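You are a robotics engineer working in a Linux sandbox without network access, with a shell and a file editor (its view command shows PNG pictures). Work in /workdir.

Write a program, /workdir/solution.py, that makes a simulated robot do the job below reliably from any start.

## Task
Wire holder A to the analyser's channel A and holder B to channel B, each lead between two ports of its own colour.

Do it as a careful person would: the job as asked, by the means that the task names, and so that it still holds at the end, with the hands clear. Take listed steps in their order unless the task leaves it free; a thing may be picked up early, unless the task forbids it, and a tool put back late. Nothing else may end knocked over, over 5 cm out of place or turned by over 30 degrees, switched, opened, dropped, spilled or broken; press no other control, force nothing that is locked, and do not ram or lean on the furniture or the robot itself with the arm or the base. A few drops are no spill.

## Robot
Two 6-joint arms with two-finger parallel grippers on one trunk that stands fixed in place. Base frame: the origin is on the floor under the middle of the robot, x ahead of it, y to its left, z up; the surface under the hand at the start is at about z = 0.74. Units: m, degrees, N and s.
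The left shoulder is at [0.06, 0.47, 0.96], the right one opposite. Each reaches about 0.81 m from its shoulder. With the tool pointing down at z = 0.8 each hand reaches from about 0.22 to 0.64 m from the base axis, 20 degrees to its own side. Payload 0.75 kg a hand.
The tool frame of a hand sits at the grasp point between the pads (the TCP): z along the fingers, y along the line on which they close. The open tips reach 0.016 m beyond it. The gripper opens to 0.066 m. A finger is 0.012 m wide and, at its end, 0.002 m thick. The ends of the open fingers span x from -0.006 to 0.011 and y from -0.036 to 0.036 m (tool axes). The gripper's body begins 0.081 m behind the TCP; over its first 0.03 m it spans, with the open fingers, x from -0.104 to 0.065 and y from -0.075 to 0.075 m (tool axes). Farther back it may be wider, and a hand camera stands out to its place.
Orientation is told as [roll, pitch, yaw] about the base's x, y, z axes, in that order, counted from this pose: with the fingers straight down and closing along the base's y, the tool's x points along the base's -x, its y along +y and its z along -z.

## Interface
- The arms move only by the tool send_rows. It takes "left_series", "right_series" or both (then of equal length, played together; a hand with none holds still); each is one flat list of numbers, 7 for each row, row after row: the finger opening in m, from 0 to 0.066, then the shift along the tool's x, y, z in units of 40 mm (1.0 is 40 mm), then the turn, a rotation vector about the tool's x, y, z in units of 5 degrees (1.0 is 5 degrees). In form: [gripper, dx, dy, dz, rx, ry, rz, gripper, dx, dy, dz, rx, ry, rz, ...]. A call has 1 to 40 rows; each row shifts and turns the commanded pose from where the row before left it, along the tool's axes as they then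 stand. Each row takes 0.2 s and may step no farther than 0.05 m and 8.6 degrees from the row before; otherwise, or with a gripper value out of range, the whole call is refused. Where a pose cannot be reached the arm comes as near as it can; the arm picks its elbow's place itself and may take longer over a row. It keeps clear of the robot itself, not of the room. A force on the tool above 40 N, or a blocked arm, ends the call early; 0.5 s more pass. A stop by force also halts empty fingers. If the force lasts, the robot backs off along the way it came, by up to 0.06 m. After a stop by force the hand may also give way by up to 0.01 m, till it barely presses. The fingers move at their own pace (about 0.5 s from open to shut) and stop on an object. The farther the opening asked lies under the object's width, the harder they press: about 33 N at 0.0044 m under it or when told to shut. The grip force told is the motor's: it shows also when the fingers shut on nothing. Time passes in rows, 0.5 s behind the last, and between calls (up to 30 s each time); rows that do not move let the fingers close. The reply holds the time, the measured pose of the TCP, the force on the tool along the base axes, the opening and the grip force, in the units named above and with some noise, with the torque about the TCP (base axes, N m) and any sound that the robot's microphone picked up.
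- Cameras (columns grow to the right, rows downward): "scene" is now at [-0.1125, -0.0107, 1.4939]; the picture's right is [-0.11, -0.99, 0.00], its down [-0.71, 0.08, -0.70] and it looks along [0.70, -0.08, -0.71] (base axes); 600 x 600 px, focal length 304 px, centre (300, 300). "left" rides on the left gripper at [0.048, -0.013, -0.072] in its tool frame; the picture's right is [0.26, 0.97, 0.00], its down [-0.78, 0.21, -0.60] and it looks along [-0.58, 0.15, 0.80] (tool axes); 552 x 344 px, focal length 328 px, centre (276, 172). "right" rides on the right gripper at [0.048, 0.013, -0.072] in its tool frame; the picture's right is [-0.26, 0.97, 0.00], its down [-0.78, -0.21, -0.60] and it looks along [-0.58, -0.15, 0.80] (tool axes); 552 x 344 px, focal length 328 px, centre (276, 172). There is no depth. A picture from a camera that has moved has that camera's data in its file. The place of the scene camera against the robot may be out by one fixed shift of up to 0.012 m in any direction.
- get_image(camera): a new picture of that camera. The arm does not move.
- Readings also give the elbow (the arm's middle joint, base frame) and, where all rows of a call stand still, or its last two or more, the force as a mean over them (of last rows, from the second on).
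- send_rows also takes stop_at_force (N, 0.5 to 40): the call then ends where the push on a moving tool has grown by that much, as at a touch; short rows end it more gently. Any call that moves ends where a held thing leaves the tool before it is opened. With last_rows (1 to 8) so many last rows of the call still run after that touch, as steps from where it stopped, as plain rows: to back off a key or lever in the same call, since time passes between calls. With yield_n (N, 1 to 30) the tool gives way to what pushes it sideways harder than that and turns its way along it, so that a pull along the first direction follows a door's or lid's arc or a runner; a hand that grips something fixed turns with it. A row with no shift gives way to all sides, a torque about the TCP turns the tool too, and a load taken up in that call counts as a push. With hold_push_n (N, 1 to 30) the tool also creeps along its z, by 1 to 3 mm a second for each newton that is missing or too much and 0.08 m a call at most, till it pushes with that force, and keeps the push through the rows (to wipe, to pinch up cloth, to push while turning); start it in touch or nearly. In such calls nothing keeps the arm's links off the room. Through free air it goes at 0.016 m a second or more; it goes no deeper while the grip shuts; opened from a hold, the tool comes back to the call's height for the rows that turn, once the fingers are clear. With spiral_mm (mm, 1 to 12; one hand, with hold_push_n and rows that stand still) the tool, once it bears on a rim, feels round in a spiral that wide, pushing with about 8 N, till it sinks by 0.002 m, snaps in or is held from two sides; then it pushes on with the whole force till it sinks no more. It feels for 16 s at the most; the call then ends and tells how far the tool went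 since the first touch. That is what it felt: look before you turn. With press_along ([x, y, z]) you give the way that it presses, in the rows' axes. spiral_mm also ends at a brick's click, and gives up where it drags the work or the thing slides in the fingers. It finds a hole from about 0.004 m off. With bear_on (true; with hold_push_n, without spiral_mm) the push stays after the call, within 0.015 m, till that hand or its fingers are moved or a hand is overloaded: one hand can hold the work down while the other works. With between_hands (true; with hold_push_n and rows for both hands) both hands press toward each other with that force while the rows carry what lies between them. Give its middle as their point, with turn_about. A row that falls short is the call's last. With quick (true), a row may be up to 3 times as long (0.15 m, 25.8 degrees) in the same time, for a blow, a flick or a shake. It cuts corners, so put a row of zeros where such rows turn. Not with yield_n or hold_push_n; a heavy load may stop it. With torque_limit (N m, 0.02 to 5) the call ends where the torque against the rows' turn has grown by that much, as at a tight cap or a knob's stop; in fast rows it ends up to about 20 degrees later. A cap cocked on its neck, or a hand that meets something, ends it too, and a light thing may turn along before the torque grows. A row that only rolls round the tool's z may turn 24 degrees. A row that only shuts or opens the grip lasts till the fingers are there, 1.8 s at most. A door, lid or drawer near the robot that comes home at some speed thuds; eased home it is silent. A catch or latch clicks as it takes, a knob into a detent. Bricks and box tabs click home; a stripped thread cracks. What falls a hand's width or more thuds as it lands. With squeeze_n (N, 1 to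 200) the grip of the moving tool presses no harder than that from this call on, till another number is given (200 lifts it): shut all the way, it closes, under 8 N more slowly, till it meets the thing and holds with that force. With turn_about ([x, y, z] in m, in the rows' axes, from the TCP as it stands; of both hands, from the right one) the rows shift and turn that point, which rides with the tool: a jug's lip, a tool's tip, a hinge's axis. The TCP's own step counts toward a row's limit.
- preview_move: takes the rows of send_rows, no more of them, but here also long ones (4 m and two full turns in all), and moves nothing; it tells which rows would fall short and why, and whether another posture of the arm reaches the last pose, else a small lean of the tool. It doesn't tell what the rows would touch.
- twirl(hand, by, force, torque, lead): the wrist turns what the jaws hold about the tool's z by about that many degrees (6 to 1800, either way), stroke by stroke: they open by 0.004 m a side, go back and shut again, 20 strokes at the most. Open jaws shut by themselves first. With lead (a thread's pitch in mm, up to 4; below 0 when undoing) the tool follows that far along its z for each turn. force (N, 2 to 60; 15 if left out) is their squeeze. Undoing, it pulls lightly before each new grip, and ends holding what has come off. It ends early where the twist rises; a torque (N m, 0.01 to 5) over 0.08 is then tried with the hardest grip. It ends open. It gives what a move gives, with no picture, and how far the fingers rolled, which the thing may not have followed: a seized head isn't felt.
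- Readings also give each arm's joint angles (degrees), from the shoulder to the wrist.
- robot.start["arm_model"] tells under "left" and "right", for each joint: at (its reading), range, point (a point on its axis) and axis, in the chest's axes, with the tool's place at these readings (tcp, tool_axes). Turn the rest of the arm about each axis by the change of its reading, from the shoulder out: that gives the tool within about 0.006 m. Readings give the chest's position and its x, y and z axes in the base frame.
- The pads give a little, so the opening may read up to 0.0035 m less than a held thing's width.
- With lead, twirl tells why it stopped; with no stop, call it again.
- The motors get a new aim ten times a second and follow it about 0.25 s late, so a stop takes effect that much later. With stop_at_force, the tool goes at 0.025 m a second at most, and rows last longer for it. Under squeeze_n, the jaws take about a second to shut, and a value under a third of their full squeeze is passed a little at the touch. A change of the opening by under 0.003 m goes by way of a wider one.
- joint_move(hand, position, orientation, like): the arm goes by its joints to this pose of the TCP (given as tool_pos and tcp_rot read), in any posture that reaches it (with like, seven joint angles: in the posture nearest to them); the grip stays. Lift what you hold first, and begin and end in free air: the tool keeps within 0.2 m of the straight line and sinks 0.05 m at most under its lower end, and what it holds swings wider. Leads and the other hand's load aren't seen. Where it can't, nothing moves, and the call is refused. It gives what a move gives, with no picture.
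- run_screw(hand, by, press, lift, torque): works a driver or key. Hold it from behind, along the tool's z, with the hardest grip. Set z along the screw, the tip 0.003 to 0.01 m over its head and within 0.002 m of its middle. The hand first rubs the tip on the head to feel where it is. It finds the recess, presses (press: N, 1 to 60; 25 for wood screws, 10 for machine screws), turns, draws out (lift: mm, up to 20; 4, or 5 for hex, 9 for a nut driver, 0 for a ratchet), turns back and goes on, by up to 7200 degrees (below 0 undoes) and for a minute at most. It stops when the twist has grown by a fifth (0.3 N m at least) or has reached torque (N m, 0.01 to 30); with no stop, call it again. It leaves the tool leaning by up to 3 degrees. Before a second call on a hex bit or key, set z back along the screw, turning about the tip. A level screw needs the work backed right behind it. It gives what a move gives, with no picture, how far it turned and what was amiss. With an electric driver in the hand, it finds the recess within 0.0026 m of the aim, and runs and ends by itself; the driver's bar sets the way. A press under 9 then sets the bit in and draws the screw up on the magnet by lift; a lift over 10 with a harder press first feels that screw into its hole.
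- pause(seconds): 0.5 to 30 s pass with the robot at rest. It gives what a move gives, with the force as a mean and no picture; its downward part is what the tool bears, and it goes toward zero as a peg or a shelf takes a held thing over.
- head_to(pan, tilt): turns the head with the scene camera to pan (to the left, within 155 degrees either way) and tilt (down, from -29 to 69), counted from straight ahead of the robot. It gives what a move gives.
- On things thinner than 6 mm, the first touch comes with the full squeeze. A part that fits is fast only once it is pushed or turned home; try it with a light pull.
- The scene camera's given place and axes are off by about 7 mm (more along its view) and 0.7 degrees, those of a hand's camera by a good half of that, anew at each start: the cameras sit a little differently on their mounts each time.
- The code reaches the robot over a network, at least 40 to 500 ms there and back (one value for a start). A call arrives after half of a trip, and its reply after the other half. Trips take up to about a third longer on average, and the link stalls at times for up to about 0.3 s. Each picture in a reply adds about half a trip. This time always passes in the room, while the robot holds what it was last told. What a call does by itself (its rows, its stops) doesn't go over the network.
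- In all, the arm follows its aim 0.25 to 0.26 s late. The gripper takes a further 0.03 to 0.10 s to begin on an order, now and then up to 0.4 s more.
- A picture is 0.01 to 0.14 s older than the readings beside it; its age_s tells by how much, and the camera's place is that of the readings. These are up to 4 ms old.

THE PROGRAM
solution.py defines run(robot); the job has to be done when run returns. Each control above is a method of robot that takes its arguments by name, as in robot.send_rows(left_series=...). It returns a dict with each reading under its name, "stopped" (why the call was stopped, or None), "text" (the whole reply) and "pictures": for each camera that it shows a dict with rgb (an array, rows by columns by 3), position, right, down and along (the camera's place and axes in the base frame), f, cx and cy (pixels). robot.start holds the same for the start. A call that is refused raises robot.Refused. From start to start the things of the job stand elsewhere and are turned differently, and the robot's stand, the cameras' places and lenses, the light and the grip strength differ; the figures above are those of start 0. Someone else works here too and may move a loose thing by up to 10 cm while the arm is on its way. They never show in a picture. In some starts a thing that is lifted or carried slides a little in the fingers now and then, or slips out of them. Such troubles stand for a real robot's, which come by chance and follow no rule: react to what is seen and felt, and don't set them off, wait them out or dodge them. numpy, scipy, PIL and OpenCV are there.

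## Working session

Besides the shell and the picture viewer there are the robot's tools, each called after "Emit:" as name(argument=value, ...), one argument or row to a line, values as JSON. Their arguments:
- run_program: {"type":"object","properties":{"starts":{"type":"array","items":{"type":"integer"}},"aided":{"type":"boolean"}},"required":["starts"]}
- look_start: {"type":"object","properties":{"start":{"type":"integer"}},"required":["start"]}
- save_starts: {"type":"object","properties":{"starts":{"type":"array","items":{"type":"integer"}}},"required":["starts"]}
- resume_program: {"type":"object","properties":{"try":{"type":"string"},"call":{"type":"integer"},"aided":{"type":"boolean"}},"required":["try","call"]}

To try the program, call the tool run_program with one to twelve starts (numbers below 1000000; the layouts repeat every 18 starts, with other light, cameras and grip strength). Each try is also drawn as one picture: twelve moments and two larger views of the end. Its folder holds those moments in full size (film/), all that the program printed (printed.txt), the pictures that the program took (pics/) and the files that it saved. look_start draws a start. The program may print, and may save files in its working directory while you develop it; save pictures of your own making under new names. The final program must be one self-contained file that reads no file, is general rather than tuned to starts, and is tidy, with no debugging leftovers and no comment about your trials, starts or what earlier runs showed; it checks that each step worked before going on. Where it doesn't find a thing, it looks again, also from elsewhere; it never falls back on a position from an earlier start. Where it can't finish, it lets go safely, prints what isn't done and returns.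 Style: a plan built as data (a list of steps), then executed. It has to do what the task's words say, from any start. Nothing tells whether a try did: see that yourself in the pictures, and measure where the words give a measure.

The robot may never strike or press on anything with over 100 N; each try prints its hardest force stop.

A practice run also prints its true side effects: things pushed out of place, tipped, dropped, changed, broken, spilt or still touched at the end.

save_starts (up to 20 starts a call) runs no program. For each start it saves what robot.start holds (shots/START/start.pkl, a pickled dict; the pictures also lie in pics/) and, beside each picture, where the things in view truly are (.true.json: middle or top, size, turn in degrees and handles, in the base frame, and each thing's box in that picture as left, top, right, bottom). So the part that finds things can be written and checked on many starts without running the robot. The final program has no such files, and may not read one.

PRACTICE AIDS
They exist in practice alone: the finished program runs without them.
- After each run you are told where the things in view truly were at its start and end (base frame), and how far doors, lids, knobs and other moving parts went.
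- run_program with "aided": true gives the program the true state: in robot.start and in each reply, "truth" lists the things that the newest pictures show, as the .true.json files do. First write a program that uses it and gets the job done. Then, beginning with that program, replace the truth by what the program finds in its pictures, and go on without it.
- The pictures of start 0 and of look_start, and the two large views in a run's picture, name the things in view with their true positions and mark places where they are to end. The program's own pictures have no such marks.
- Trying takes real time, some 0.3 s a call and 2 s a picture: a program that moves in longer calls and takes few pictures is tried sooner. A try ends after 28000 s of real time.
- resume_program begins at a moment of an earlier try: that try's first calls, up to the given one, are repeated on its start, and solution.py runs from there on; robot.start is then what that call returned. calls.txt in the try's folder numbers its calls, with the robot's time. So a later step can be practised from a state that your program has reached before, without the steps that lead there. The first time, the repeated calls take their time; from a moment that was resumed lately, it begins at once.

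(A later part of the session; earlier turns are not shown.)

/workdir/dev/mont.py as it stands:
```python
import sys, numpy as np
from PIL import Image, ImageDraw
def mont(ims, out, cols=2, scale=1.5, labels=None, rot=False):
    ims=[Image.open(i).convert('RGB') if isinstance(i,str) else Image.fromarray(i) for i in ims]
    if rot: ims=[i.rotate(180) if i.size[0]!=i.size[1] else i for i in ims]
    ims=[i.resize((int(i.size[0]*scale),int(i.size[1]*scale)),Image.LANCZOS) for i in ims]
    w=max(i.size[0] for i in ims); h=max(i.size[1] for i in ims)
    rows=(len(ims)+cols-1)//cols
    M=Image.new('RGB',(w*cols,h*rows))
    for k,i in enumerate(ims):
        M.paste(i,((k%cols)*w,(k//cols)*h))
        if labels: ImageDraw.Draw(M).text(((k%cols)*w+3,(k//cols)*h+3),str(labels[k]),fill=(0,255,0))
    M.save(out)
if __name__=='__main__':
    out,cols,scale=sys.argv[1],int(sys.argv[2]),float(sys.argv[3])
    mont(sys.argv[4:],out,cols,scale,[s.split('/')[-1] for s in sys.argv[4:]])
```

```bash
cd /workdir/dev; cat p/70_job.py
```

```text
# ---------------------------------------------------------------- doing the steps

# Views that calibrate an arm: the panel counted from its own side, and the hand's yaw, tilt and roll.
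CALIBRATION_VIEWS = [(0, 0, 10, 0), (0, 45, 5, 0), (0, 35, 35, 0), (0, 0, 40, 0), (0, -10, 20, 25), (0, -40, 35, 0),
                     (0, -60, 5, 0), (1, -25, 10, 0), (1, -35, 40, 0), (1, 10, 30, -25), (2, -45, 35, 0)]
HELD_WIDTHS = (0.009, 0.0128)
MOST_ROUNDS = 45
MOST_STOPS = 12
# Where the pin is aimed, to the left and up, each time that it has missed the hole.
AIMS = np.array([(0, 0), (0, 2.2), (0, -2.2), (2, 0), (-2, 0), (0, 4.5), (0, -4.5)]) / 1000
# Pushes, in newtons ahead, to the left and up; the next one is tried whenever the plug does not go on.
ENTERING = [(0, 0, 0), (4, 0, 0), (8, 0, 0), (8, 0, 4), (8, 0, -4), (8, 4, 0), (8, -4, 0), (12, 0, 0)]
SNAPPING = [(6, 0, 0), (11, 0, 0), (15, 0, 0), (18, 0, 0), (18, 0, 4), (18, 0, -4), (18, 4, 0), (18, -4, 0),
            (22, 0, 0), (25, 0, 0)]
HARD_PUSH = 31
BEARING = 12
ENTERED = 0.0065
LOOSE_GAP = 0.0035


class Job:
    def __init__(self, robot):
        self.robot = robot
        self.sounds = set()
        self.arms = [Arm(robot, side, self.sounds) for side in SIDES]
        self.arm = self.arms[0]  # the arm at work; the other one is parked
        self.room = self.bench = self.hold = None
        self.failures = []  # where a grip has failed
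        self.doubts = set()  # the panels that need a look
        self.redone = []  # the ports whose plugs were drawn out again

    # Getting about.

    def park_pose(self, arm):
        return np.array([0.26, 0.5 * arm.sign, 1.06]), tool_axes(0, 0)

    def use(self, arm):
        if arm is not self.arm:
            self.travel(self.park_pose(self.arm))
            self.arm = arm

    def travel(self, goal, **options):
        """Bring the working arm to a pose by the lowest way that keeps clear of everything."""
        arm = self.arm
        arm.renew_command()
        start = arm.pose()
        held = [] if self.hold is None else [self.hold.tip(), self.hold.middle + self.hold.pointing * HALF_BODY]
        lowest, step = (0.84, 0.045) if arm.grip > 0 else (0.82, 0.025)
        opening = max(arm.width, options.get("grip", 0))
        detours = sorted(itertools.product((0, 0.04, 0.08, 0.13), (0, 0.04, 0.09), (0, 0.1)), key=sum)
        for height, back, upright in detours:
            vias = [(np.r_[point[:2] + back * unit(arm.shoulder[:2] - point[:2]), max(point[2], lowest + height)],
                     tool_axes(tool_angles(axes)[0], 0.1) if upright else axes) for point, axes in (start, goal)]
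            way = arm.way([via for via, end in zip(vias, (start, goal)) if via[0][2] > end[0][2] or back or upright]
                          + [goal], step)
            if way and self.is_clear([arm.pose(q) for q in [arm.q] + way], opening, held):
                return arm.go(way, **options)
        raise Setback(f"the {arm.side} arm finds no clear way")

    def is_clear(self, poses, opening, held):
        """Whether a way keeps its distance, which may shrink only toward ends that are themselves close."""
        points = np.array([point for point, _ in poses])
        gaps = np.array([self.room.clearance(pose, opening, held) for pose in poses])
        needed = np.min([gaps[i] + 0.15 * np.linalg.norm(points - points[i], axis=1) for i in (0, -1)], axis=0)
        return (np.all(gaps > np.minimum(needed - 0.002, 0.02))
                and points[:, 2].min() > min(points[0, 2], points[-1, 2], 0.8) - 0.005)

    def vantage(self, target, leans, reaches, row=172):
        """The first of these views of a target that the working arm can take safely, or None."""
        for lean, reach in itertools.product(leans, reaches):
            pose = self.arm.aim(target, tool_axes(*lean), reach, row)
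            if pose[0][2] > 0.8 and strain(self.arm, pose) < np.inf and self.room.clearance(pose, WIDE_OPEN) > 0.035:
                return pose
        return None

    def look_from(self, pose):
        self.travel(pose, rest=2, grip=WIDE_OPEN)
        return self.arm.picture()

    def hidden(self, view):
        return finger_mask(self.arm, view) | self.room.mask(view)

    # Finding things.

    def locate_panels(self):
        for arm in self.arms:
            arm.renew_command()
            arm.move(self.park_pose(arm), step=0.045)
        for head in (None, (-8, 42), (0, 48), (-16, 38), (-8, 52)):
            if head:
                self.robot.head_to(pan=head[0], tilt=head[1])
            panels = find_panels(view_of(self.robot.get_image(camera="scene")["pictures"]["scene"]))
            if panels:
                self.room = Room(panels)
                return
        raise Setback("the holders and the analyser are not to be seen")

    def calibrate(self):
        calibration = Calibration(self.arms, self.room.panels)
        for turn in (0, 12, -12):
            for arm in self.arms:
                self.use(arm)
                for panel, yaw, tilt, roll in CALIBRATION_VIEWS:
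                    target = self.room.panels[panel if arm.sign > 0 else 3 - panel].middle
                    lean = np.radians([(yaw + turn) * arm.sign, tilt, roll * arm.sign])
                    pose = self.vantage(target, [lean], np.arange(0.17, 0.42, 0.02), 190)
                    if pose:
                        calibration.add(arm, self.look_from(pose))
            if calibration.fit():
                return
        raise Setback("the hand cameras do not agree on where the ports are")

    def survey(self, shift=0.0):
        """Map the whole bench from above, each half with the arm on its side; a shift gives other viewpoints."""
        low, high = self.room.bench()
        self.bench = BenchMap(low, high)
        targets = [np.array([low[0] + 0.15 + abs(shift) / 2, y + shift, PLUG_Z])
                   for y in np.linspace(low[1] + 0.11, high[1] - 0.12, 6)]
        leans = sorted(itertools.product((0, -15, -30, -45), (-28, -18, -8, 2), (0, -10, -20, -30, 10, 20, 30)),
                       key=lambda lean: np.hypot(lean[1] + 32, lean[2]) + 0.4 * abs(lean[0]))
        for arm in sorted(self.arms, key=lambda arm: arm is not self.arm):
            self.use(arm)
            for target in sorted((t for t in targets if (t[1] + 0.03) * arm.sign > 0), key=lambda t: t[1] * arm.sign):
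                pose = self.vantage(target, np.radians(leans) * [arm.sign, 1, arm.sign], (0.4, 0.34))
                if pose:
                    view = self.look_from(pose)
                    self.bench.add(view, self.hidden(view))

    def seating_gaps(self, index):
        """How far the plugs stand out of a panel's ports; what is not as expected gets a second look."""
        self.use(self.arms[index // 2])
        arm, gaps = self.arm, {}
        ports = [Port(index, colour) for colour in COLOURS]

        def slant(lean):
            along, across, _ = np.abs(tool_axes(*lean) @ arm.mount[:, 2])
            return along + 0.3 * across

        for yaws in ((-90, -70), (-40, -15)):
            leans = np.radians(list(itertools.product(yaws, (-24, -12, 0, 12), (0, -12, 12, -24, 24))))
            pose = self.vantage(self.room.plug_in(ports[1]).middle, sorted(leans * [arm.sign, 1, 1], key=slant),
                                (0.21, 0.25, 0.29))
            if pose:
                view = self.look_from(pose)
                gaps = {port: min(seating_gap(view, self.room, port), gaps.get(port, np.inf)) for port in ports}
                if all(gap < LOOSE_GAP if port in self.room.plugged else gap == np.inf for port, gap in gaps.items()):
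                    break
        return gaps

    def inspect(self):
        """Look at the doubtful panels: note the plugs that are out, and plan anew for one that is not quite home."""
        for index in sorted(self.doubts, reverse=self.arm.sign < 0):
            for port, gap in self.seating_gaps(index).items():
                if gap == np.inf:
                    self.room.plugged.discard(port)
                elif (gap > LOOSE_GAP or port not in self.room.plugged) and self.redone.count(port) < 2:
                    return [DrawOut(port, gap), Seat(port)]
            self.doubts.remove(index)
        return []

    def look_closely(self, plug, roll):
        """A fresh map of the bench around a plug."""
        leans = sorted(itertools.product((0, 0.4, -0.4), (-0.25, -0.08, 0.1), (0, 0.25, -0.25, 0.5, -0.5)),
                       key=lambda lean: abs(lean[0]) + np.hypot(lean[1] + 0.4, lean[2] - roll / 2))
        pose = self.vantage(plug.middle, np.array(leans) + [plug.yaw, 0, 0], (0.19, 0.23, 0.28), 140)
        if pose is None:
            return self.bench
        view = self.look_from(pose)
        near = BenchMap(plug.middle - 0.07, plug.middle + 0.07)
        near.add(view, self.hidden(view))
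        return near

    # The steps.

    def take(self, step):
        self.use(step.grip.arm)
        near = self.look_closely(step.plug, step.grip.roll)
        plug = next((plug for plug in near.plugs(step.plug.colour) if distance(plug.middle, step.plug.middle) < 0.025
                     and abs(wrap(plug.yaw - step.plug.yaw)) < 0.6), None)
        if plug is None:
            raise Setback(f"the {step.plug.colour} plug is not where it was")
        grip = best_grip(self.room, near, [self.arm], plug, step.port)
        if grip is None or grip.cost > step.grip.cost + 2.5:
            raise Setback(f"the {plug.colour} plug is not free to be gripped")
        self.pinch(plug, grip, PLUG_RADIUS, HELD_WIDTHS)
        self.hold = Hold.of(plug, self.arm.pose())
        self.arm.move(grip.pose(plug, HOVER), step=0.012)

    def pinch(self, thing, grip, radius, widths):
        """Come down over a lying plug or cable and shut the fingers on it."""
        arm = self.arm
        self.travel(grip.pose(thing, HOVER, radius), grip=grip.opening)
        beyond = 0.0015 * (radius < PLUG_RADIUS)
        if arm.settle(*grip.pose(thing, 0.014, radius), 0.0012)[2] < 0.007:
            arm.move(grip.pose(thing, 0.006, radius), step=0.006)
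            if arm.settle(*grip.pose(thing, -beyond, radius), 0.001, 2)[2] < 0.006 + beyond:
                arm.set_grip(0.0)
                if widths[0] < arm.width < widths[1]:
                    return
        raise Setback(f"the fingers did not get hold of the {thing.colour} lead")

    def let_go(self, opening=0.02):
        """Open the fingers a little and draw them back along themselves."""
        arm = self.arm
        self.hold = None
        arm.relax()
        arm.set_grip(opening)
        point, axes = arm.pose()
        for direction in (-axes[:, 2], UP, unit(arm.shoulder - point)):
            way = arm.way([(point + 0.04 * direction, axes)], 0.014)
            if way and arm.follow(way):
                return

    def seat(self, step):
        port, jams = step.port, 0
        for aim in AIMS:
            roll = self.line_up(port, aim)
            self.sounds.discard("snap")
            if self.push(port, roll, ENTERING, ENTERED, aim):
                if "snap" in self.sounds or self.push(port, roll, SNAPPING):
                    self.room.plugged.add(port)
                    return self.let_go()
                jams += 1
            self.back_off(port, roll)
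            if jams > 1:
                break
        raise Setback(f"the plug does not go into {port}")

    def hover(self, port, roll):
        point, axes = self.hold.pose_at(self.room, port, -0.022, roll)
        return point + 0.014 * UP, axes

    def lookout(self, port, roll):
        """A pose before a port, so far aside that the held plug does not show against the disc of its own colour."""
        point, axes = self.hover(port, roll)
        sight = axes @ (self.hold.middle - self.arm.mount_place)
        toward_partner = np.sign(self.room.place(port.partner())[1] - self.room.place(port)[1])
        for side in (toward_partner, -toward_partner):
            pose = point + [0.0, 0.028 * side - 0.05 * sight[1] / max(sight[0], 0.03), 0.004], axes
            if strain(self.arm, pose) < np.inf and self.room.clearance(pose, 0.012) > 0.01:
                return pose
        return point, axes

    def roll_for(self, port):
        cost, roll = best_seat(self.room, self.arm, self.hold, port)
        if cost == np.inf:
            raise Setback(f"{port} cannot be reached with this grip")
        return roll

    def look_at_hold(self):
        """See where in the fingers the plug now is."""
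        hold, share = fit_hold(hand_view(self.arm, self.arm.picture()), self.hold)
        if self.arm.width < HELD_WIDTHS[0] or share < 0.4:
            raise Setback(f"the {hold.colour} plug is not seen to sit in the fingers")
        self.hold = hold

    def line_up(self, port, aim):
        """Bring the held pin to just before a port, from above and without turning back; tell the hand's roll."""
        self.travel(self.lookout(port, self.roll_for(port)), rest=2)
        self.look_at_hold()
        roll = self.roll_for(port)
        self.arm.move(self.hover(port, roll), step=0.012)
        for depth, above in ((-0.016, 0.007), (-0.011, 0.002), (-0.007, 0.0), (-0.003, 0.0)):
            point, axes = self.hold.pose_at(self.room, port, depth, roll)
            self.arm.move((point + [0.0, aim[0], aim[1] + above], axes), step=0.006)
        return roll

    def back_off(self, port, roll):
        self.arm.relax()
        self.arm.move(self.hold.pose_at(self.room, port, -0.006, roll), self.hover(port, roll), step=0.006)

    def tip_offset(self, port):
        """How deep the held pin is in a port, and how far it is off its axis."""
        point, axes = self.arm.pose()
        offset = point + axes @ self.hold.tip() - self.room.place(port)
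        depth = offset @ self.room.axis(port)
        return depth, offset - depth * self.room.axis(port)

    def push(self, port, roll, pushes, goal=np.inf, aim=(0.0, 0.0)):
        """Push the plug to a depth, or until it snaps, leading each soft joint by what the push will bend it."""
        arm, hold = self.arm, self.hold
        pushes, shift, most = list(pushes), np.array([0.0, *aim]), np.inf
        depth, aside = self.tip_offset(port)
        while pushes and depth < PIN_LENGTH[hold.colour] + 0.005:
            if depth < 0.0:
                miss = aside - [0.0, *aim]
                shift -= 0.6 * (miss - np.clip(miss, -0.0006, 0.0006))
            point, axes = hold.pose_at(self.room, port, depth + 0.0025, roll)
            q = arm.solve(point + shift, axes)
            if q is None:
                return False
            force = rot_z(self.room.panels[port.panel].yaw) @ np.minimum(pushes[0], most)
            bend = arm.jacobian(q).T @ np.r_[force, np.cross(axes @ hold.middle, force)] / STIFFNESS
            went = arm.send([q + arm.lag + bend], [0.0], touching=True)
            before, (depth, aside) = depth, self.tip_offset(port)
            if "snap" in self.sounds or depth > goal:
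                return True
            if not went:
                return False
            if np.linalg.norm(arm.force) > HARD_PUSH:
                most = min(most, pushes[0][0])
            if depth - before < 0.001:
                pushes.pop(0)
        return False

    def draw_out(self, step):
        port = step.port
        self.redone.append(port)
        self.room.plugged.discard(port)
        plug = Plug(port.colour, PLUG_Z * UP, 0.0)
        grips = [Grip(arm, tilt, 0.0, -0.005, 0.023) for arm in self.arms for tilt in np.radians([20, 28])]
        arm, hold = min(((grip.arm, Hold.of(plug, grip.pose(plug))) for grip in grips),
                        key=lambda choice: best_seat(self.room, *choice, port))
        roll = best_seat(self.room, arm, hold, port)[1]
        self.use(arm)
        point, axes = hold.pose_at(self.room, port, PIN_LENGTH[port.colour] + 0.002 - step.gap, roll)
        self.travel((point - HOVER * axes[:, 2], axes), grip=0.023)
        for above in (0.012, -0.001):
            arm.settle(point - above * axes[:, 2], axes, 0.0012)
        arm.set_grip(0.0)
        self.hold = hold
        self.look_at_hold()
        self.back_off(port, roll)

    def lay_down(self, step):
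        pose = self.hold.pose_for(step.place.middle, step.place.yaw)
        self.travel((pose[0] + HOVER * UP, pose[1]))
        self.put_down(pose)

    def put_down(self, pose):
        """Lower what is held onto the bench, or until it bears on something sooner, and let go."""
        for above in (0.012, 0.006, 0.001):
            if self.arm.force[2] < BEARING:
                self.arm.settle(pose[0] + above * UP, pose[1], 0.002, 2)
        self.let_go()

    def drag(self, step):
        self.use(step.grip.arm)
        self.pinch(step.piece, step.grip, CABLE_RADIUS, (0.0015, 0.0065))
        end = Plug(step.piece.colour, step.goal, step.piece.yaw)
        self.arm.move(step.grip.pose(step.piece, 0.012, CABLE_RADIUS), step.grip.pose(end, 0.012, CABLE_RADIUS),
                      step=0.012)
        self.put_down(step.grip.pose(end, radius=CABLE_RADIUS))

    # Working through the plans.

    def empty_hand(self, port=None):
        """Leave the working hand empty and in free air; a plug that it holds is laid in the open."""
        arm = self.arm
        if self.hold and arm.width > HELD_WIDTHS[0]:
            anchored = port and port.partner() in self.room.plugged
            anchor = self.room.plug_in(port.partner()).at(-0.024) if anchored else None
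            places = (resting_place(self.room, self.bench, self.arms, arm, self.hold, arm.pose(), goal, anchor)
                      for goal in (port, None))
            place = next(filter(None, places), None)
            if place:
                try:
                    return self.lay_down(LayDown(port, anchor, place))
                except Setback as setback:
                    print(f"Letting go: {setback}.")
        if arm.grip < WIDE_OPEN:
            self.let_go()

    def note_failure(self, step):
        if isinstance(step, (Take, Drag)):
            self.failures.append(step.plug.middle if isinstance(step, Take) else step.piece.middle)
        elif isinstance(step, (Seat, DrawOut)):
            self.doubts.add(step.port.panel)

    def next_steps(self):
        """A plan from a fresh look at the ports and the bench; empty if nothing more can be done."""
        if "pop" in self.sounds or len(self.room.plugged) == len(ALL_PORTS):
            self.sounds.discard("pop")
            self.doubts |= {port.panel for port in self.room.plugged}
        steps = self.inspect()
        for shift in (0.0, 0.07, -0.07):
            if steps or len(self.room.plugged) == len(ALL_PORTS):
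                break
            self.survey(shift)
            steps = Planner(self.room, self.bench, self.arms, self.failures).plan()
        return steps

    def wire(self):
        actions = {Take: self.take, Seat: self.seat, DrawOut: self.draw_out, LayDown: self.lay_down, Drag: self.drag}
        for _ in range(MOST_ROUNDS):
            step = None
            try:
                plan = self.next_steps()
                if not plan:
                    return
                for step in plan:
                    actions[type(step)](step)
            except Setback as setback:
                print(f"Planning anew: {setback}.")
                self.note_failure(step)
                self.empty_hand(getattr(step, "port", None))
            if sum(arm.stops for arm in self.arms) > MOST_STOPS:
                raise Setback("the arms are stopped too often")

    def withdraw(self):
        self.empty_hand()
        if self.room:
            self.travel(self.park_pose(self.arm))

    def report(self):
        unwired = [str(port) for port in ALL_PORTS if not self.room or port not in self.room.plugged]
        print(f"Not done: no plug is home in {', '.join(unwired)}." if unwired else "Both holders are wired.")


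def run(robot):
    job = Job(robot)
    for stages in ([job.locate_panels, job.calibrate, job.wire], [job.withdraw]):
        try:
            for stage in stages:
                stage()
        except (Setback, robot.Refused) as trouble:
            print(f"Cannot go on: {trouble}.")
    job.report()
```

```bash
cd /workdir/dev; cat devlog.py L.py summ.py ed.py; ls ../runs | tail -12; cat ../runs/018_start221/out.txt | head -80
```

```text
import pickle as _pickle, traceback as _tb, builtins as _b
NOTES = []
class _Proxy:
    def __init__(s, robot):
        s._r = robot; s.start = robot.start; s.Refused = robot.Refused; s.n = 0; s.t = 0
        s.log = [('start', None, {k: v for k, v in robot.start.items() if k != 'pictures'})]
    def __getattr__(s, name):
        f = getattr(s._r, name)
        def call(**kw):
            r = f(**kw); s.n += 1; s.t = r.get('time', s.t)
            d = {k: v for k, v in r.items() if k != 'pictures'}
            d['pictures'] = {c: {k: v for k, v in p.items() if k != 'rgb'} for c, p in r.get('pictures', {}).items()}
            s.log.append((name, kw, d))
            return r
        return call
_P = None; _OUT = []
def note(tag, **kw):
    NOTES.append((_P.n, tag, kw))
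def print(*a, **k):
    _OUT.append('[%d %.0fs] ' % (_P.n, _P.t) + ' '.join(str(x) for x in a))
_picture = Arm.picture
def _pic(self):
    v = _picture(self)
    note('pic', side=self.side, q=self.q.copy(), errors=self.errors.copy(), width=self.width, place=v.place, axes=v.axes, rgb=cv2.imencode('.png', v.rgb[..., ::-1])[1] if SAVE_RGB else None)
    return v
Arm.picture = _pic
SAVE_RGB = True

def _brief(step):
    n=type(step).__name__
    if n=='Take': g=step.grip; return f"Take({step.plug.colour} {np.round(step.plug.middle[:2],3)} yaw{np.degrees(step.plug.yaw):.0f} s{step.plug.score:.2f} {g.arm.side[0]} t{np.degrees(g.tilt):.0f} r{np.degrees(g.roll):.0f} a{g.ahead*1000:.0f} c{g.cost:.1f})"
    if n=='Drag': return f"Drag({step.piece.colour} {np.round(step.piece.middle[:2],3)} -> {np.round(step.goal[:2],3)} {step.grip.arm.side[0]})"
    if n=='LayDown': return f"LayDown({np.round(step.place.middle[:2],3)} yaw{np.degrees(step.place.yaw):.0f})"
    return f"{n}({step.port.panel}{step.port.colour})" if hasattr(step,'port') else n
def _wrap(cls, name, before=None, after=None):
    f = getattr(cls, name)
    def g(self, *a, **k):
        if before: before(self, *a, **k)
        r = f(self, *a, **k)
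        if after: after(self, r, *a, **k)
        return r
    setattr(cls, name, g)
def _cal(self, r):
    note('cal', errors=[a.errors.copy() for a in self.arms], panels=[(p.middle, p.yaw) for p in self.panels])
    print('cal', r, [sum(s[0] is a for s in self.sightings) for a in self.arms])
_wrap(Calibration, 'fit', after=_cal)
_wrap(Planner, 'plan', after=lambda self, r: (print('PLAN', *[_brief(s) for s in r]), note('plan', plugged=[(p.panel, p.colour) for p in self.room.plugged])))
for _n in ('take', 'seat', 'lay_down', 'drag', 'draw_out'):
    _wrap(Job, _n, before=lambda self, step: print(' ', _brief(step)))
_wrap(Job, 'survey', before=lambda self, *a: note('survey'))
_wrap(Job, 'pinch', after=lambda self, r, thing, grip, *a: print('   pinched', np.round(thing.middle, 4), 'w%.4f' % self.arm.width, 't%.0f r%.0f' % (np.degrees(grip.tilt), np.degrees(grip.roll)), 'err', np.round(1000 * (self.arm.pose()[0] - grip.pose(thing)[0]), 1)))
_wrap(Job, 'push', before=lambda self, port, roll, pushes, *a: note('push' if pushes is ENTERING else 'snap', port=(port.panel, port.colour), roll=roll, hold=(self.hold.middle, self.hold.pointing), side=self.arm.side),
      after=lambda self, r, port, roll, pushes, *a: (r and pushes is ENTERING) or print('   pushed', r, 'enter' if pushes is ENTERING else 'snap', 'depth %.1f' % (1000 * self.tip_offset(port)[0]), np.round(1000 * self.tip_offset(port)[1][1:], 1), 'roll %.0f' % np.degrees(roll), 'F', self.arm.force.round(0)))
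_fit = fit_hold
def fit_hold(view, hold):
    h, share = _fit(view, hold); d = h.middle - hold.middle
    print('   fit', hold.colour, '%.2f' % share, 'along %.1f across %.1f side %.1f pitch %.1f' % (1000 * d @ hold.pointing, 1000 * d @ np.cross(hold.pointing, [0, 1, 0]), 1000 * d[1], np.degrees(np.cross(hold.pointing, h.pointing)[1])))
    return h, share
_wrap(Job, 'seating_gaps', after=lambda self, r, i: print('   gaps', i, [round(1000 * g) if g < 1 else None for g in r.values()]))
_run = run
def run(robot):
    global _P
    np.set_printoptions(precision=4, suppress=True, linewidth=200)
    _P = _Proxy(robot)
    try:
        _run(_P)
    except Exception:
        _OUT.append(_tb.format_exc()); _b.print(_tb.format_exc()[-600:])
    finally:
        _pickle.dump((_P.log, NOTES), open('log.pkl', 'wb')); open('out.txt', 'w').write('\n'.join(_OUT) + '\n')
        _b.print(_OUT[-1][-200:] if _OUT else '')
import sys,pickle,glob,time,os
os.environ['OMP_NUM_THREADS']='1'
sys.path.insert(0,'/workdir/dev')
for f in sorted(glob.glob('/workdir/dev/p/*.py')): exec(compile(open(f).read(),f,'exec'))
from mont import mont
from PIL import Image
np.set_printoptions(precision=4,suppress=True,linewidth=200)
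class Rb: pass
class Run:
        s.log,s.notes=pickle.load(open(f'/workdir/runs/{path}/log.pkl','rb')); s.path=path
        rb=Rb(); rb.start=s.log[0][2]; s.arms={k:Arm(rb,k,set()) for k in SIDES}
        s.pics={n:kw for n,t,kw in s.notes if t=='pic'}
        s.cals=[(n,kw) for n,t,kw in s.notes if t=='cal']
        if s.cals: s.setcal(s.cals[0][1])
    def setcal(s,kw):
        s.panels=[Panel(nm,m,y) for nm,(m,y) in zip(PANELS,kw['panels'])]; s.room=Room(s.panels)
        for a,e in zip(s.arms.values(),kw['errors']): a.errors=e
    def view(s,n):
        c=[kw for m,kw in s.cals if m<=n]
        if s.cals: s.setcal(c[-1] if c else s.cals[0][1])
        k=s.pics[n]; P=s.log[n][2]['pictures'][k['side']]; a=s.arms[k['side']]; a.q=k['q']; a.width=k['width']
        return a,View(cv2.imdecode(k['rgb'],1)[...,::-1].copy(),*a.camera(),P['f'],np.array([P['cx'],P['cy']])-0.5)
    def truth(s,n): return [(t['name'],t['centre'],t.get('tilt')) for t in s.log[n][2].get('truth',[]) if 'plug' in t['name']]
def jac(arm,q):
    p0,R0=forward(arm.shoulder,q); J=np.zeros((6,6))
    for i in range(6):
        d=np.zeros(6); d[i]=1e-5; p,R=forward(arm.shoulder,q+d); J[:3,i]=(p-p0)/1e-5; J[3:,i]=R0@turn_between(R0,R)/1e-5
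    return J
def play(p,R,series):
    for row in np.reshape(series,(-1,7)):
        p=p+R@row[1:4]*0.04; R=R@turn_by(np.radians(row[4:]*5))
    return p,R
def survey_run(s): return Run(('008' if s<9 else '009')+f'_start{s}')
def all_truth(r):
    out=[]
    for _,_,d in r.log:
        for t in d.get('truth',[]):
            if 'plug' in t['name'] and not any(c==t['name'].split()[0] and distance(p,t['centre'])<0.003 for c,p in out): out.append((t['name'].split()[0],np.array(t['centre'])))
    return out
from L import *
import re
for p in sys.argv[1:]:
    r=Run(p); txt=open(f'/workdir/runs/{p}/out.txt').read().split('\n')
    fits=np.array([[float(x) for x in m.groups()] for l in txt for m in [re.search(r'fit \w+ (\S+) along (\S+) across (\S+) side (\S+) pitch (\S+)',l)] if m])
    errs=np.array([[float(x) for x in m.group(1).split()] for l in txt for m in [re.search(r'pinched.*err \[(.*)\]',l)] if m])
    print('==',p,txt[-2][:60],'| share min %.2f'%fits[:,0].min(),'max along %.1f across %.1f pitch %.1f'%tuple(np.abs(fits[:,[1,2,4]]).max(0)),'| pinch err',np.abs(errs).max(0))
    print('  ',' '.join(l.split('gaps')[1] for l in txt if 'gaps' in l).replace(', ',','))
    for l in txt:
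        if any(k in l for k in ('anew','False','Letting','Cannot','Drag(','DrawOut','Error')) and 'PLAN' not in l: print('  ',l[:130])
    for n,(name,kw,d) in enumerate(r.log):
        if d.get('stopped') or 'pop' in d.get('text','').partition('heard')[2] or 'thud' in d.get('text','').partition('heard')[2]: print('   call',n,(d.get('stopped') or '')[:90],d['text'].partition('heard')[2][:40])
    seen={}
    for n in sorted(r.pics)[-8:]:
        for t in r.log[n][2].get('truth',[]):
            if 'plug' in t['name']:
                c=t['name'].split()[0]
                port=min((q for q in ALL_PORTS if q.colour==c),key=lambda q:distance(r.room.place(q),t['centre']))
                seen[port]=np.array(t['centre'])-r.room.place(port)
    if seen: print('   truth: %d seen, x %.1f..%.1f, off %.1f'%(len(seen),1000*min(v[0] for v in seen.values()),1000*max(v[0] for v in seen.values()),1000*max(np.abs(v[1:]).max() for v in seen.values())))
def sub(path, old, new, count=1):
    path='/workdir/dev/'+path
    s=open(path).read(); assert old in s, (path, old[:50]); open(path,'w').write(s.replace(old,new,count))
def between(path, a, b, new):
    path='/workdir/dev/'+path
    s=open(path).read(); i=s.index(a); j=s.index(b,i) if b else len(s); open(path,'w').write(s[:i]+new+s[j:])
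017_start208
017_start209
018_start210
018_start211
018_start212
018_start213
018_start214
018_start215
018_start216
018_start217
018_start221
018_start226
[67 98s] cal False [5, 6]
[103 151s] Cannot go on: the right arm was stopped on its way: stopped in row 8 (right hand): the force on the tool passed its limit at 51 N (the readings are from after the stop); the commanded pose is now the measured one.
[105 154s] Not done: no plug is home in the red port of holder A, the black port of holder A, the yellow port of holder A, the red port of channel A, the black port of channel A, the yellow port of channel A, the red port of channel B, the black port of channel B, the yellow port of channel B, the red port of holder B, the black port of holder B, the yellow port of holder B.
```

```bash
cd /workdir/dev; cat p/60_plan.py
```

```text
# ---------------------------------------------------------------- choosing grips

HOVER = 0.026


@dataclass
class Grip:
    """A way to take a lying thing: the hand's lean, where along it the fingers' heels go, their opening."""
    arm: Arm
    tilt: float
    roll: float
    ahead: float
    opening: float
    cost: float = 0.0

    def pose(self, plug, above=0.0, radius=PLUG_RADIUS):
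        """With the fingers just down on the bench, or drawn back from there by above."""
        axes = tool_axes(plug.yaw, self.tilt, self.roll)
        down = rot_z(plug.yaw) @ rot_x(self.roll) @ -UP
        depth = (radius - 0.0004 - (radius + 0.002) * abs(np.sin(self.roll))) / np.cos(self.roll)
        centre = np.r_[plug.at(self.ahead)[:2], TABLE_Z + radius]
        return centre + down * (depth - above) - axes @ FINGER_HEEL, axes


def strain(arm, pose):
    """From 0 for an easy posture upward; infinite where the arm cannot work."""
    q = arm.solve(*pose)
    if q is None:
        return np.inf
    lift, elbow, wrist = np.degrees(q[[1, 2, 4]])
    if lift > 66 or elbow < 21 or wrist < 16:
        return np.inf
    near_limit = ramp(lift, 63, 66) + ramp(elbow, 28, 21) + ramp(wrist, 20, 16)
    return ramp(elbow, 55, 26) + ramp(wrist, 30, 18) + 5 * near_limit


def tightness(gap, ample):
    """The cost of having less than an ample gap; infinite with none."""
    return 4 * ramp(gap, ample, 0.0) if gap > 0 else np.inf


def winding(arm, pose, goal):
    """The cost of carrying a plug so that the hand has to turn the long way round, which winds up its cable."""
    start, end = arm.solve(*pose), arm.solve(*goal)
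    return np.inf if start is None or end is None else 4 * ramp(abs(swing(start, end)), 3.3, 4.2)


def best_seat(room, arm, hold, port):
    """The cost of the best way to push a held plug into a port, and the hand's roll about the plug."""
    best = (np.inf, 0.0)
    for roll in np.radians([0, 10, -10, 20, -20, 30, -30, 40, -40]):
        cost = (roll / 0.5) ** 2
        if cost < best[0]:
            poses = [hold.pose_at(room, port, depth, roll) for depth in (PIN_LENGTH[port.colour], -0.03)]
            cost += max(strain(arm, pose) for pose in poses)
        if cost < best[0]:
            best = min(best, (cost + tightness(room.clearance(poses[0], 0.02), 0.005), roll))
    return best


def crowding(bench, plug, ahead, opening, radius=PLUG_RADIUS):
    """How much of the bench under and between the fingers is taken up by something else."""
    along = np.arange(ahead - 0.003, ahead + 0.0115, 0.002)[:, None]
    across = np.linspace(radius + 0.0025, opening / 2 + 0.004, 4)
    return max(np.mean(np.max([bench.score(c, plug.at(along, side * across)) for c in COLOURS], axis=0))
               for side in (-1, 1))


def covering(bench, plug):
    """How much of a plug lies under a lead of another colour."""
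    points = plug.at(np.arange(-0.014, 0.013, 0.002)[:, None], np.array([-0.003, 0.0, 0.003]))
    others = [bench.score(colour, points) for colour in ("red", "yellow") if colour != plug.colour]
    return np.mean(np.max(others, axis=0) if plug.colour == "black" else 1 - bench.score(plug.colour, points))


def best_grip(room, bench, arms, plug, port=None, radius=PLUG_RADIUS):
    """The best grip on a lying plug, with which the same arm can also seat it if a port is given; or None."""
    spans = sorted((8 * crowding(bench, plug, ahead, opening, radius) + 40 * abs(ahead + 0.006) + extra, ahead, opening)
                   for ahead in (-0.006, -0.008, -0.01, -0.0035, -0.001)
                   for extra, opening in ((0.0, 2 * radius + 0.011), (0.3, 2 * radius + 0.006)))
    choices = {next(span for span in spans if span[1] <= most) for most in (-0.001, -0.006, -0.008, -0.01)}
    options = sorted((cost + ((tilt - 18) / 20) ** 2 + (roll / 20) ** 2, tilt, roll, ahead, opening)
                     for tilt in (18, 11, 26, 34, 5, -4, -14) for roll in (0, 8, -8, 15, -15, 21, -21, 27, -27, 33, -33)
                     for cost, ahead, opening in choices if tilt > 10 or ahead == -0.01)
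    best = None
    for arm in arms:
        seats = {}
        for cost, tilt, roll, ahead, opening in options:
            if best and cost >= best.cost:
                break
            grip = Grip(arm, np.radians(tilt), np.radians(roll), ahead, opening, cost)
            pose = grip.pose(plug, radius=radius)
            grip.cost += max(strain(arm, pose), strain(arm, grip.pose(plug, HOVER, radius)))
            if port and grip.cost < np.inf:
                hold = Hold.of(plug, pose)
                if (tilt, ahead) not in seats:
                    seats[tilt, ahead] = best_seat(room, arm, hold, port)
                seat_cost, seat_roll = seats[tilt, ahead]
                grip.cost += seat_cost + winding(arm, pose, hold.pose_at(room, port, 0.0, seat_roll))
            if grip.cost < (best.cost if best else np.inf):
                grip.cost += tightness(room.clearance(pose, opening) - 0.005, 0.007) / 2
            if grip.cost < (best.cost if best else np.inf):
                best = grip
    return best


def clutter(bench, plug):
    """How much of the bench around a place for a plug is taken up or unseen."""
    shares = []
    for back, front, aside in ((0.04, 0.036, 0.024), (0.024, 0.03, 0.012)):
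        points = plug.at(np.arange(-back, front, 0.003)[:, None], np.arange(-aside, aside + 0.001, 0.003))
        shares.append(np.mean(np.max([bench.score(c, points) for c in COLOURS] + [~bench.seen(points)], axis=0)))
    return sum(shares)


def open_spots(room):
    """A grid of places on the bench that are well clear of the panels, of hanging leads and of its edge."""
    low, high = room.bench()
    spots = block((max(low[0] + 0.045, 0.25), low[0] + BENCH_DEPTH - 0.07), (low[1] + 0.08, high[1] - 0.08),
                  (PLUG_Z, PLUG_Z), spacing=0.018)[::2]
    return [spot for spot in spots if not any(room.under_loops(spot + [0.012, 0, 0], side) for side in (0, 1))]


def resting_place(room, bench, arms, arm, hold, origin, port, anchor):
    """Where to take a held plug from a pose, its cable coming from an anchor, to grip it anew; or None."""
    options = []
    for spot, yaw in itertools.product(open_spots(room), np.radians([0, 30, -30, 60, -60, 90, -90])):
        cost = 4 * distance(spot, origin[0]) + (3 * distance(spot, room.place(port)) if port else 0)
        cost += 0.3 * abs(wrap(yaw - tool_angles(origin[1])[0])) * (anchor is None)
        if anchor is not None:
            cost += 40 * max(distance(spot, anchor) - 0.27, 0) + 10 * max(0.13 - distance(spot, anchor), 0)
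            cost -= heading(yaw) @ unit(spot - anchor)
        options.append((cost, len(options), Plug(hold.colour, spot, yaw)))
    options = sorted((cost + 12 * clutter(bench, plug), i, plug) for cost, i, plug in sorted(options)[:700])
    for _, _, plug in options[:250]:
        pose = hold.pose_for(plug.middle, plug.yaw)
        if strain(arm, pose) + winding(arm, origin, pose) < 0.7 and room.clearance(pose, 0.024) > 0.01:
            grip = best_grip(room, bench, arms, plug, port)
            if grip and grip.cost < 2.5:
                return plug
    return None


# ---------------------------------------------------------------- the plan

@dataclass
class Take:
    """Look closely at a lying plug and pick it up, in a grip that suits a port if one is given."""
    plug: Plug
    grip: Grip
    port: Port = None


@dataclass
class Seat:
    """Push the held plug into a port until it snaps home."""
    port: Port


@dataclass
class DrawOut:
    """Grip a plug that stands out of its port by a gap, and draw it out to be seated anew."""
    port: Port
    gap: float


@dataclass
class LayDown:
    """Put the held plug, whose cable comes from an anchor, in an open place where it can be taken for a port."""
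    port: Port
    anchor: np.ndarray
    place: Plug = None


@dataclass
class Drag:
    """Draw a plug that cannot be gripped into the open, by a piece of its cable."""
    piece: Plug
    grip: Grip
    goal: np.ndarray


class Planner:
    """Makes the list of steps for the lead that is best wired next."""

    def __init__(self, room, bench, arms, failures):
        self.room, self.bench, self.arms, self.failures = room, bench, arms, failures
        self.leads = []
        self.stuck = set()  # leads with a plug that cannot be gripped where it lies

    def plan(self):
        found = [find_leads(self.bench, self.room, colour) for colour in COLOURS]
        self.leads = [lead for leads, _ in found for lead in leads]
        options, plugs = [], []
        for leads, singles in found:
            plugs += singles + [end for lead in leads for end in lead.ends if isinstance(end, Plug)]
            options += [option for lead in leads for option in self.for_lead(lead, leads)]
            options += [option for plug in singles for option in self.for_single(plug, leads)]
        options = [(cost + self.harm(steps, plugs), steps) for cost, steps in options if steps]
        for _, steps in sorted(options, key=lambda option: option[0]):
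            if not isinstance(steps[-1], LayDown) or self.find_place(*steps):
                return steps
        return []

    def find_place(self, take, lay_down):
        pose = take.grip.pose(take.plug)
        lay_down.place = resting_place(self.room, self.bench, self.arms, take.grip.arm, Hold.of(take.plug, pose), pose,
                                       lay_down.port, lay_down.anchor)
        return lay_down.place

    def free_ports(self, colour, y, other_y=None):
        """The empty pair of ports, left one first, for a lead that lies at y while its twin lies at other_y."""
        pairs = [pair for pair in ((Port(i, colour), Port(i + 1, colour)) for i in (0, 2))
                 if self.room.plugged.isdisjoint(pair)]
        if other_y is None:
            other_y = (self.room.panels[1].middle[1] + self.room.panels[2].middle[1]) / 2
        return pairs[0 if y > other_y else -1] if pairs else None

    def for_lead(self, lead, leads):
        doubt = 3 * max(0.9 - lead.score, 0)
        if isinstance(lead.ends[0], Port):
            for cost, steps in self.for_plug(lead.ends[1], lead.ends[0].partner(), lead):
                yield cost + doubt - 3, steps
            return
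        twins = [other.cable[:, 1].mean() for other in leads if other is not lead and isinstance(other.ends[0], Plug)]
        ports = self.free_ports(lead.ends[0].colour, lead.cable[:, 1].mean(), *twins)
        jobs = list(zip(sorted(lead.ends, key=lambda end: -end.middle[1]), ports))
        for (first, first_port), (second, second_port) in (jobs, jobs[::-1]):
            for cost, steps in self.for_plug(first, first_port, lead):
                if isinstance(steps[-1], Seat):
                    later_cost, later = self.follow_up(first_port, second, second_port)
                    yield cost + doubt + later_cost, steps + later
                else:
                    yield cost + doubt + 2, steps

    def follow_up(self, first_port, plug, port):
        """The cost of going on with a lead's second plug, and the steps for it if it will stay where it is."""
        anchor = self.room.plug_in(first_port).at(-0.06)
        pulled = distance(anchor, plug.middle) - CABLE_LENGTH
        overhung = self.room.overhung(plug.middle + max(pulled, 0) * unit(anchor - plug.middle))
        self.room.plugged.add(first_port)
        grip = best_grip(self.room, self.bench, self.arms, plug, port)
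        self.room.plugged.remove(first_port)
        cost = min(grip.cost if grip else np.inf, 4) + self.trouble(plug)
        if pulled > 0:
            return 0.4 * cost + 0.5 + 5 * pulled + 4 * overhung, []
        if overhung or cost >= 4:
            return 0.8 * cost + 4 * overhung, []
        return 0.8 * cost, [Take(plug, grip, port), Seat(port)]

    def for_single(self, plug, leads):
        """A plug whose cable cannot be followed is used only where it can belong to just one lead."""
        ports = [port for port in ALL_PORTS if port.colour == plug.colour and port not in self.room.plugged]
        waiting = [port for port in ports if port.partner() in self.room.plugged
                   and not any(lead.ends[0] == port.partner() for lead in leads)]
        whole = sum(isinstance(lead.ends[0], Plug) for lead in leads)
        empty = sum(port.partner() in ports for port in ports) // 2
        if len(waiting) == 1 and whole == empty:
            port, doubt = waiting[0], 0
        elif not waiting and whole < empty:
            twins = [lead.cable[:, 1].mean() for lead in leads if isinstance(lead.ends[0], Plug)]
            pair = self.free_ports(plug.colour, plug.at(-CABLE_LENGTH / 2)[1], *twins)
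            port, doubt = pair[int(plug.yaw < 0)], 5
        else:
            return
        for cost, steps in self.for_plug(plug, port, None):
            yield cost + doubt, steps

    def for_plug(self, plug, port, lead):
        """The ways to get on with one plug, each as its cost and its steps."""
        options = []
        grip = best_grip(self.room, self.bench, self.arms, plug, port)
        if grip:
            options.append((grip.cost + self.trouble(plug), [Take(plug, grip, port), Seat(port)]))
        in_the_way = max(self.room.under_loops(plug.middle, side) for side in (0, 1))
        if not grip or grip.cost > 2 or in_the_way:
            grip = best_grip(self.room, self.bench, self.arms, plug)
            anchor = lead and lead.cable[0 if plug is lead.ends[1] else -1]
            if grip:
                options.append((grip.cost + self.trouble(plug) + 2 + in_the_way,
                                [Take(plug, grip), LayDown(port, anchor)]))
        if lead and not options:
            self.stuck.add(lead)
        if lead and all(cost > 4 for cost, _ in options):
            options += self.drags(plug, lead)
        return options

    def trouble(self, plug):
        """The cost of what lies on a plug, of a cable that would be gripped with it, and of grips that failed there."""
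        body = plug.at(np.arange(-0.01, 0.02, 0.004))
        snug = any(lead.nearness(body).min() < 0.011 for lead in self.leads if plug not in lead.ends)
        return 12 * covering(self.bench, plug) + 2 * snug + 2.5 * self.failed_near(plug.middle)

    def failed_near(self, point):
        return sum(distance(point, spot) < 0.012 for spot in self.failures)

    def drags(self, plug, lead):
        cable = evenly(lead.cable if plug is lead.ends[0] else lead.cable[::-1], 0.01)
        for i in range(2, min(len(cable) - 6, 19), 2):
            tangent = cable[i - 1] - cable[i + 1]
            piece = Plug(plug.colour, cable[i], np.arctan2(tangent[1], tangent[0]))
            grip = best_grip(self.room, self.bench, self.arms, piece, radius=CABLE_RADIUS)
            goal = grip and self.drag_goal(plug, piece, grip, cable, i)
            if goal is not None:
                cost = 4.5 + grip.cost + 0.05 * i + 4 * covering(self.bench, piece) + 2.5 * self.failed_near(cable[i])
                yield cost, [Drag(piece, grip, goal)]

    def drag_goal(self, plug, piece, grip, cable, index):
        """Where to take a piece of cable so that the plug behind it comes to lie in the open."""
        trailing, rest = length(cable[:index + 1]) + 0.024, length(cable[index:])
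        options = []
        for spot in open_spots(self.room):
            pull = distance(spot, plug.middle) - trailing
            if 0.04 < pull < 0.16:
                way = unit(plug.middle - spot)
                end = Plug(plug.colour, spot + way * trailing, np.arctan2(way[1], way[0]))
                cost = (15 * clutter(self.bench, end) + 5 * pull + 40 * max(distance(spot, cable[-1]) - rest + 0.03, 0)
                        + 40 * max(0.08 - self.room.distance(end.middle[None])[0], 0))
                options.append((cost, len(options), spot))
        for _, _, spot in sorted(options):
            pose = grip.pose(Plug(plug.colour, spot, piece.yaw), radius=CABLE_RADIUS)
            if strain(grip.arm, pose) < np.inf and self.room.clearance(pose, grip.opening) > 0.01:
                return spot
        return None

    def harm(self, steps, plugs):
        """The cost of hanging a cable over other plugs or their way out, or of lifting other leads with it."""
        if isinstance(steps[0], Drag):
            return 1.0
        lead = next((lead for lead in self.leads if steps[0].plug in lead.ends), None)
        lifted = sum(lead.lies_under(other, self.bench) for other in self.leads if lead and other is not lead)
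        if not isinstance(steps[-1], Seat):
            return 1.0 + lifted
        own, side = lead.ends if lead else [steps[0].plug], steps[-1].port.panel // 2
        covered = sum(self.room.under_loops(plug.middle, side) > 0 for plug in plugs if plug not in own)
        trapped = sum(any(self.room.under_loops(point, side) for point in other.cable[::5])
                      for other in self.stuck if other is not lead)
        return 10.0 * covered + 6.0 * trapped + 2.5 * lifted
```

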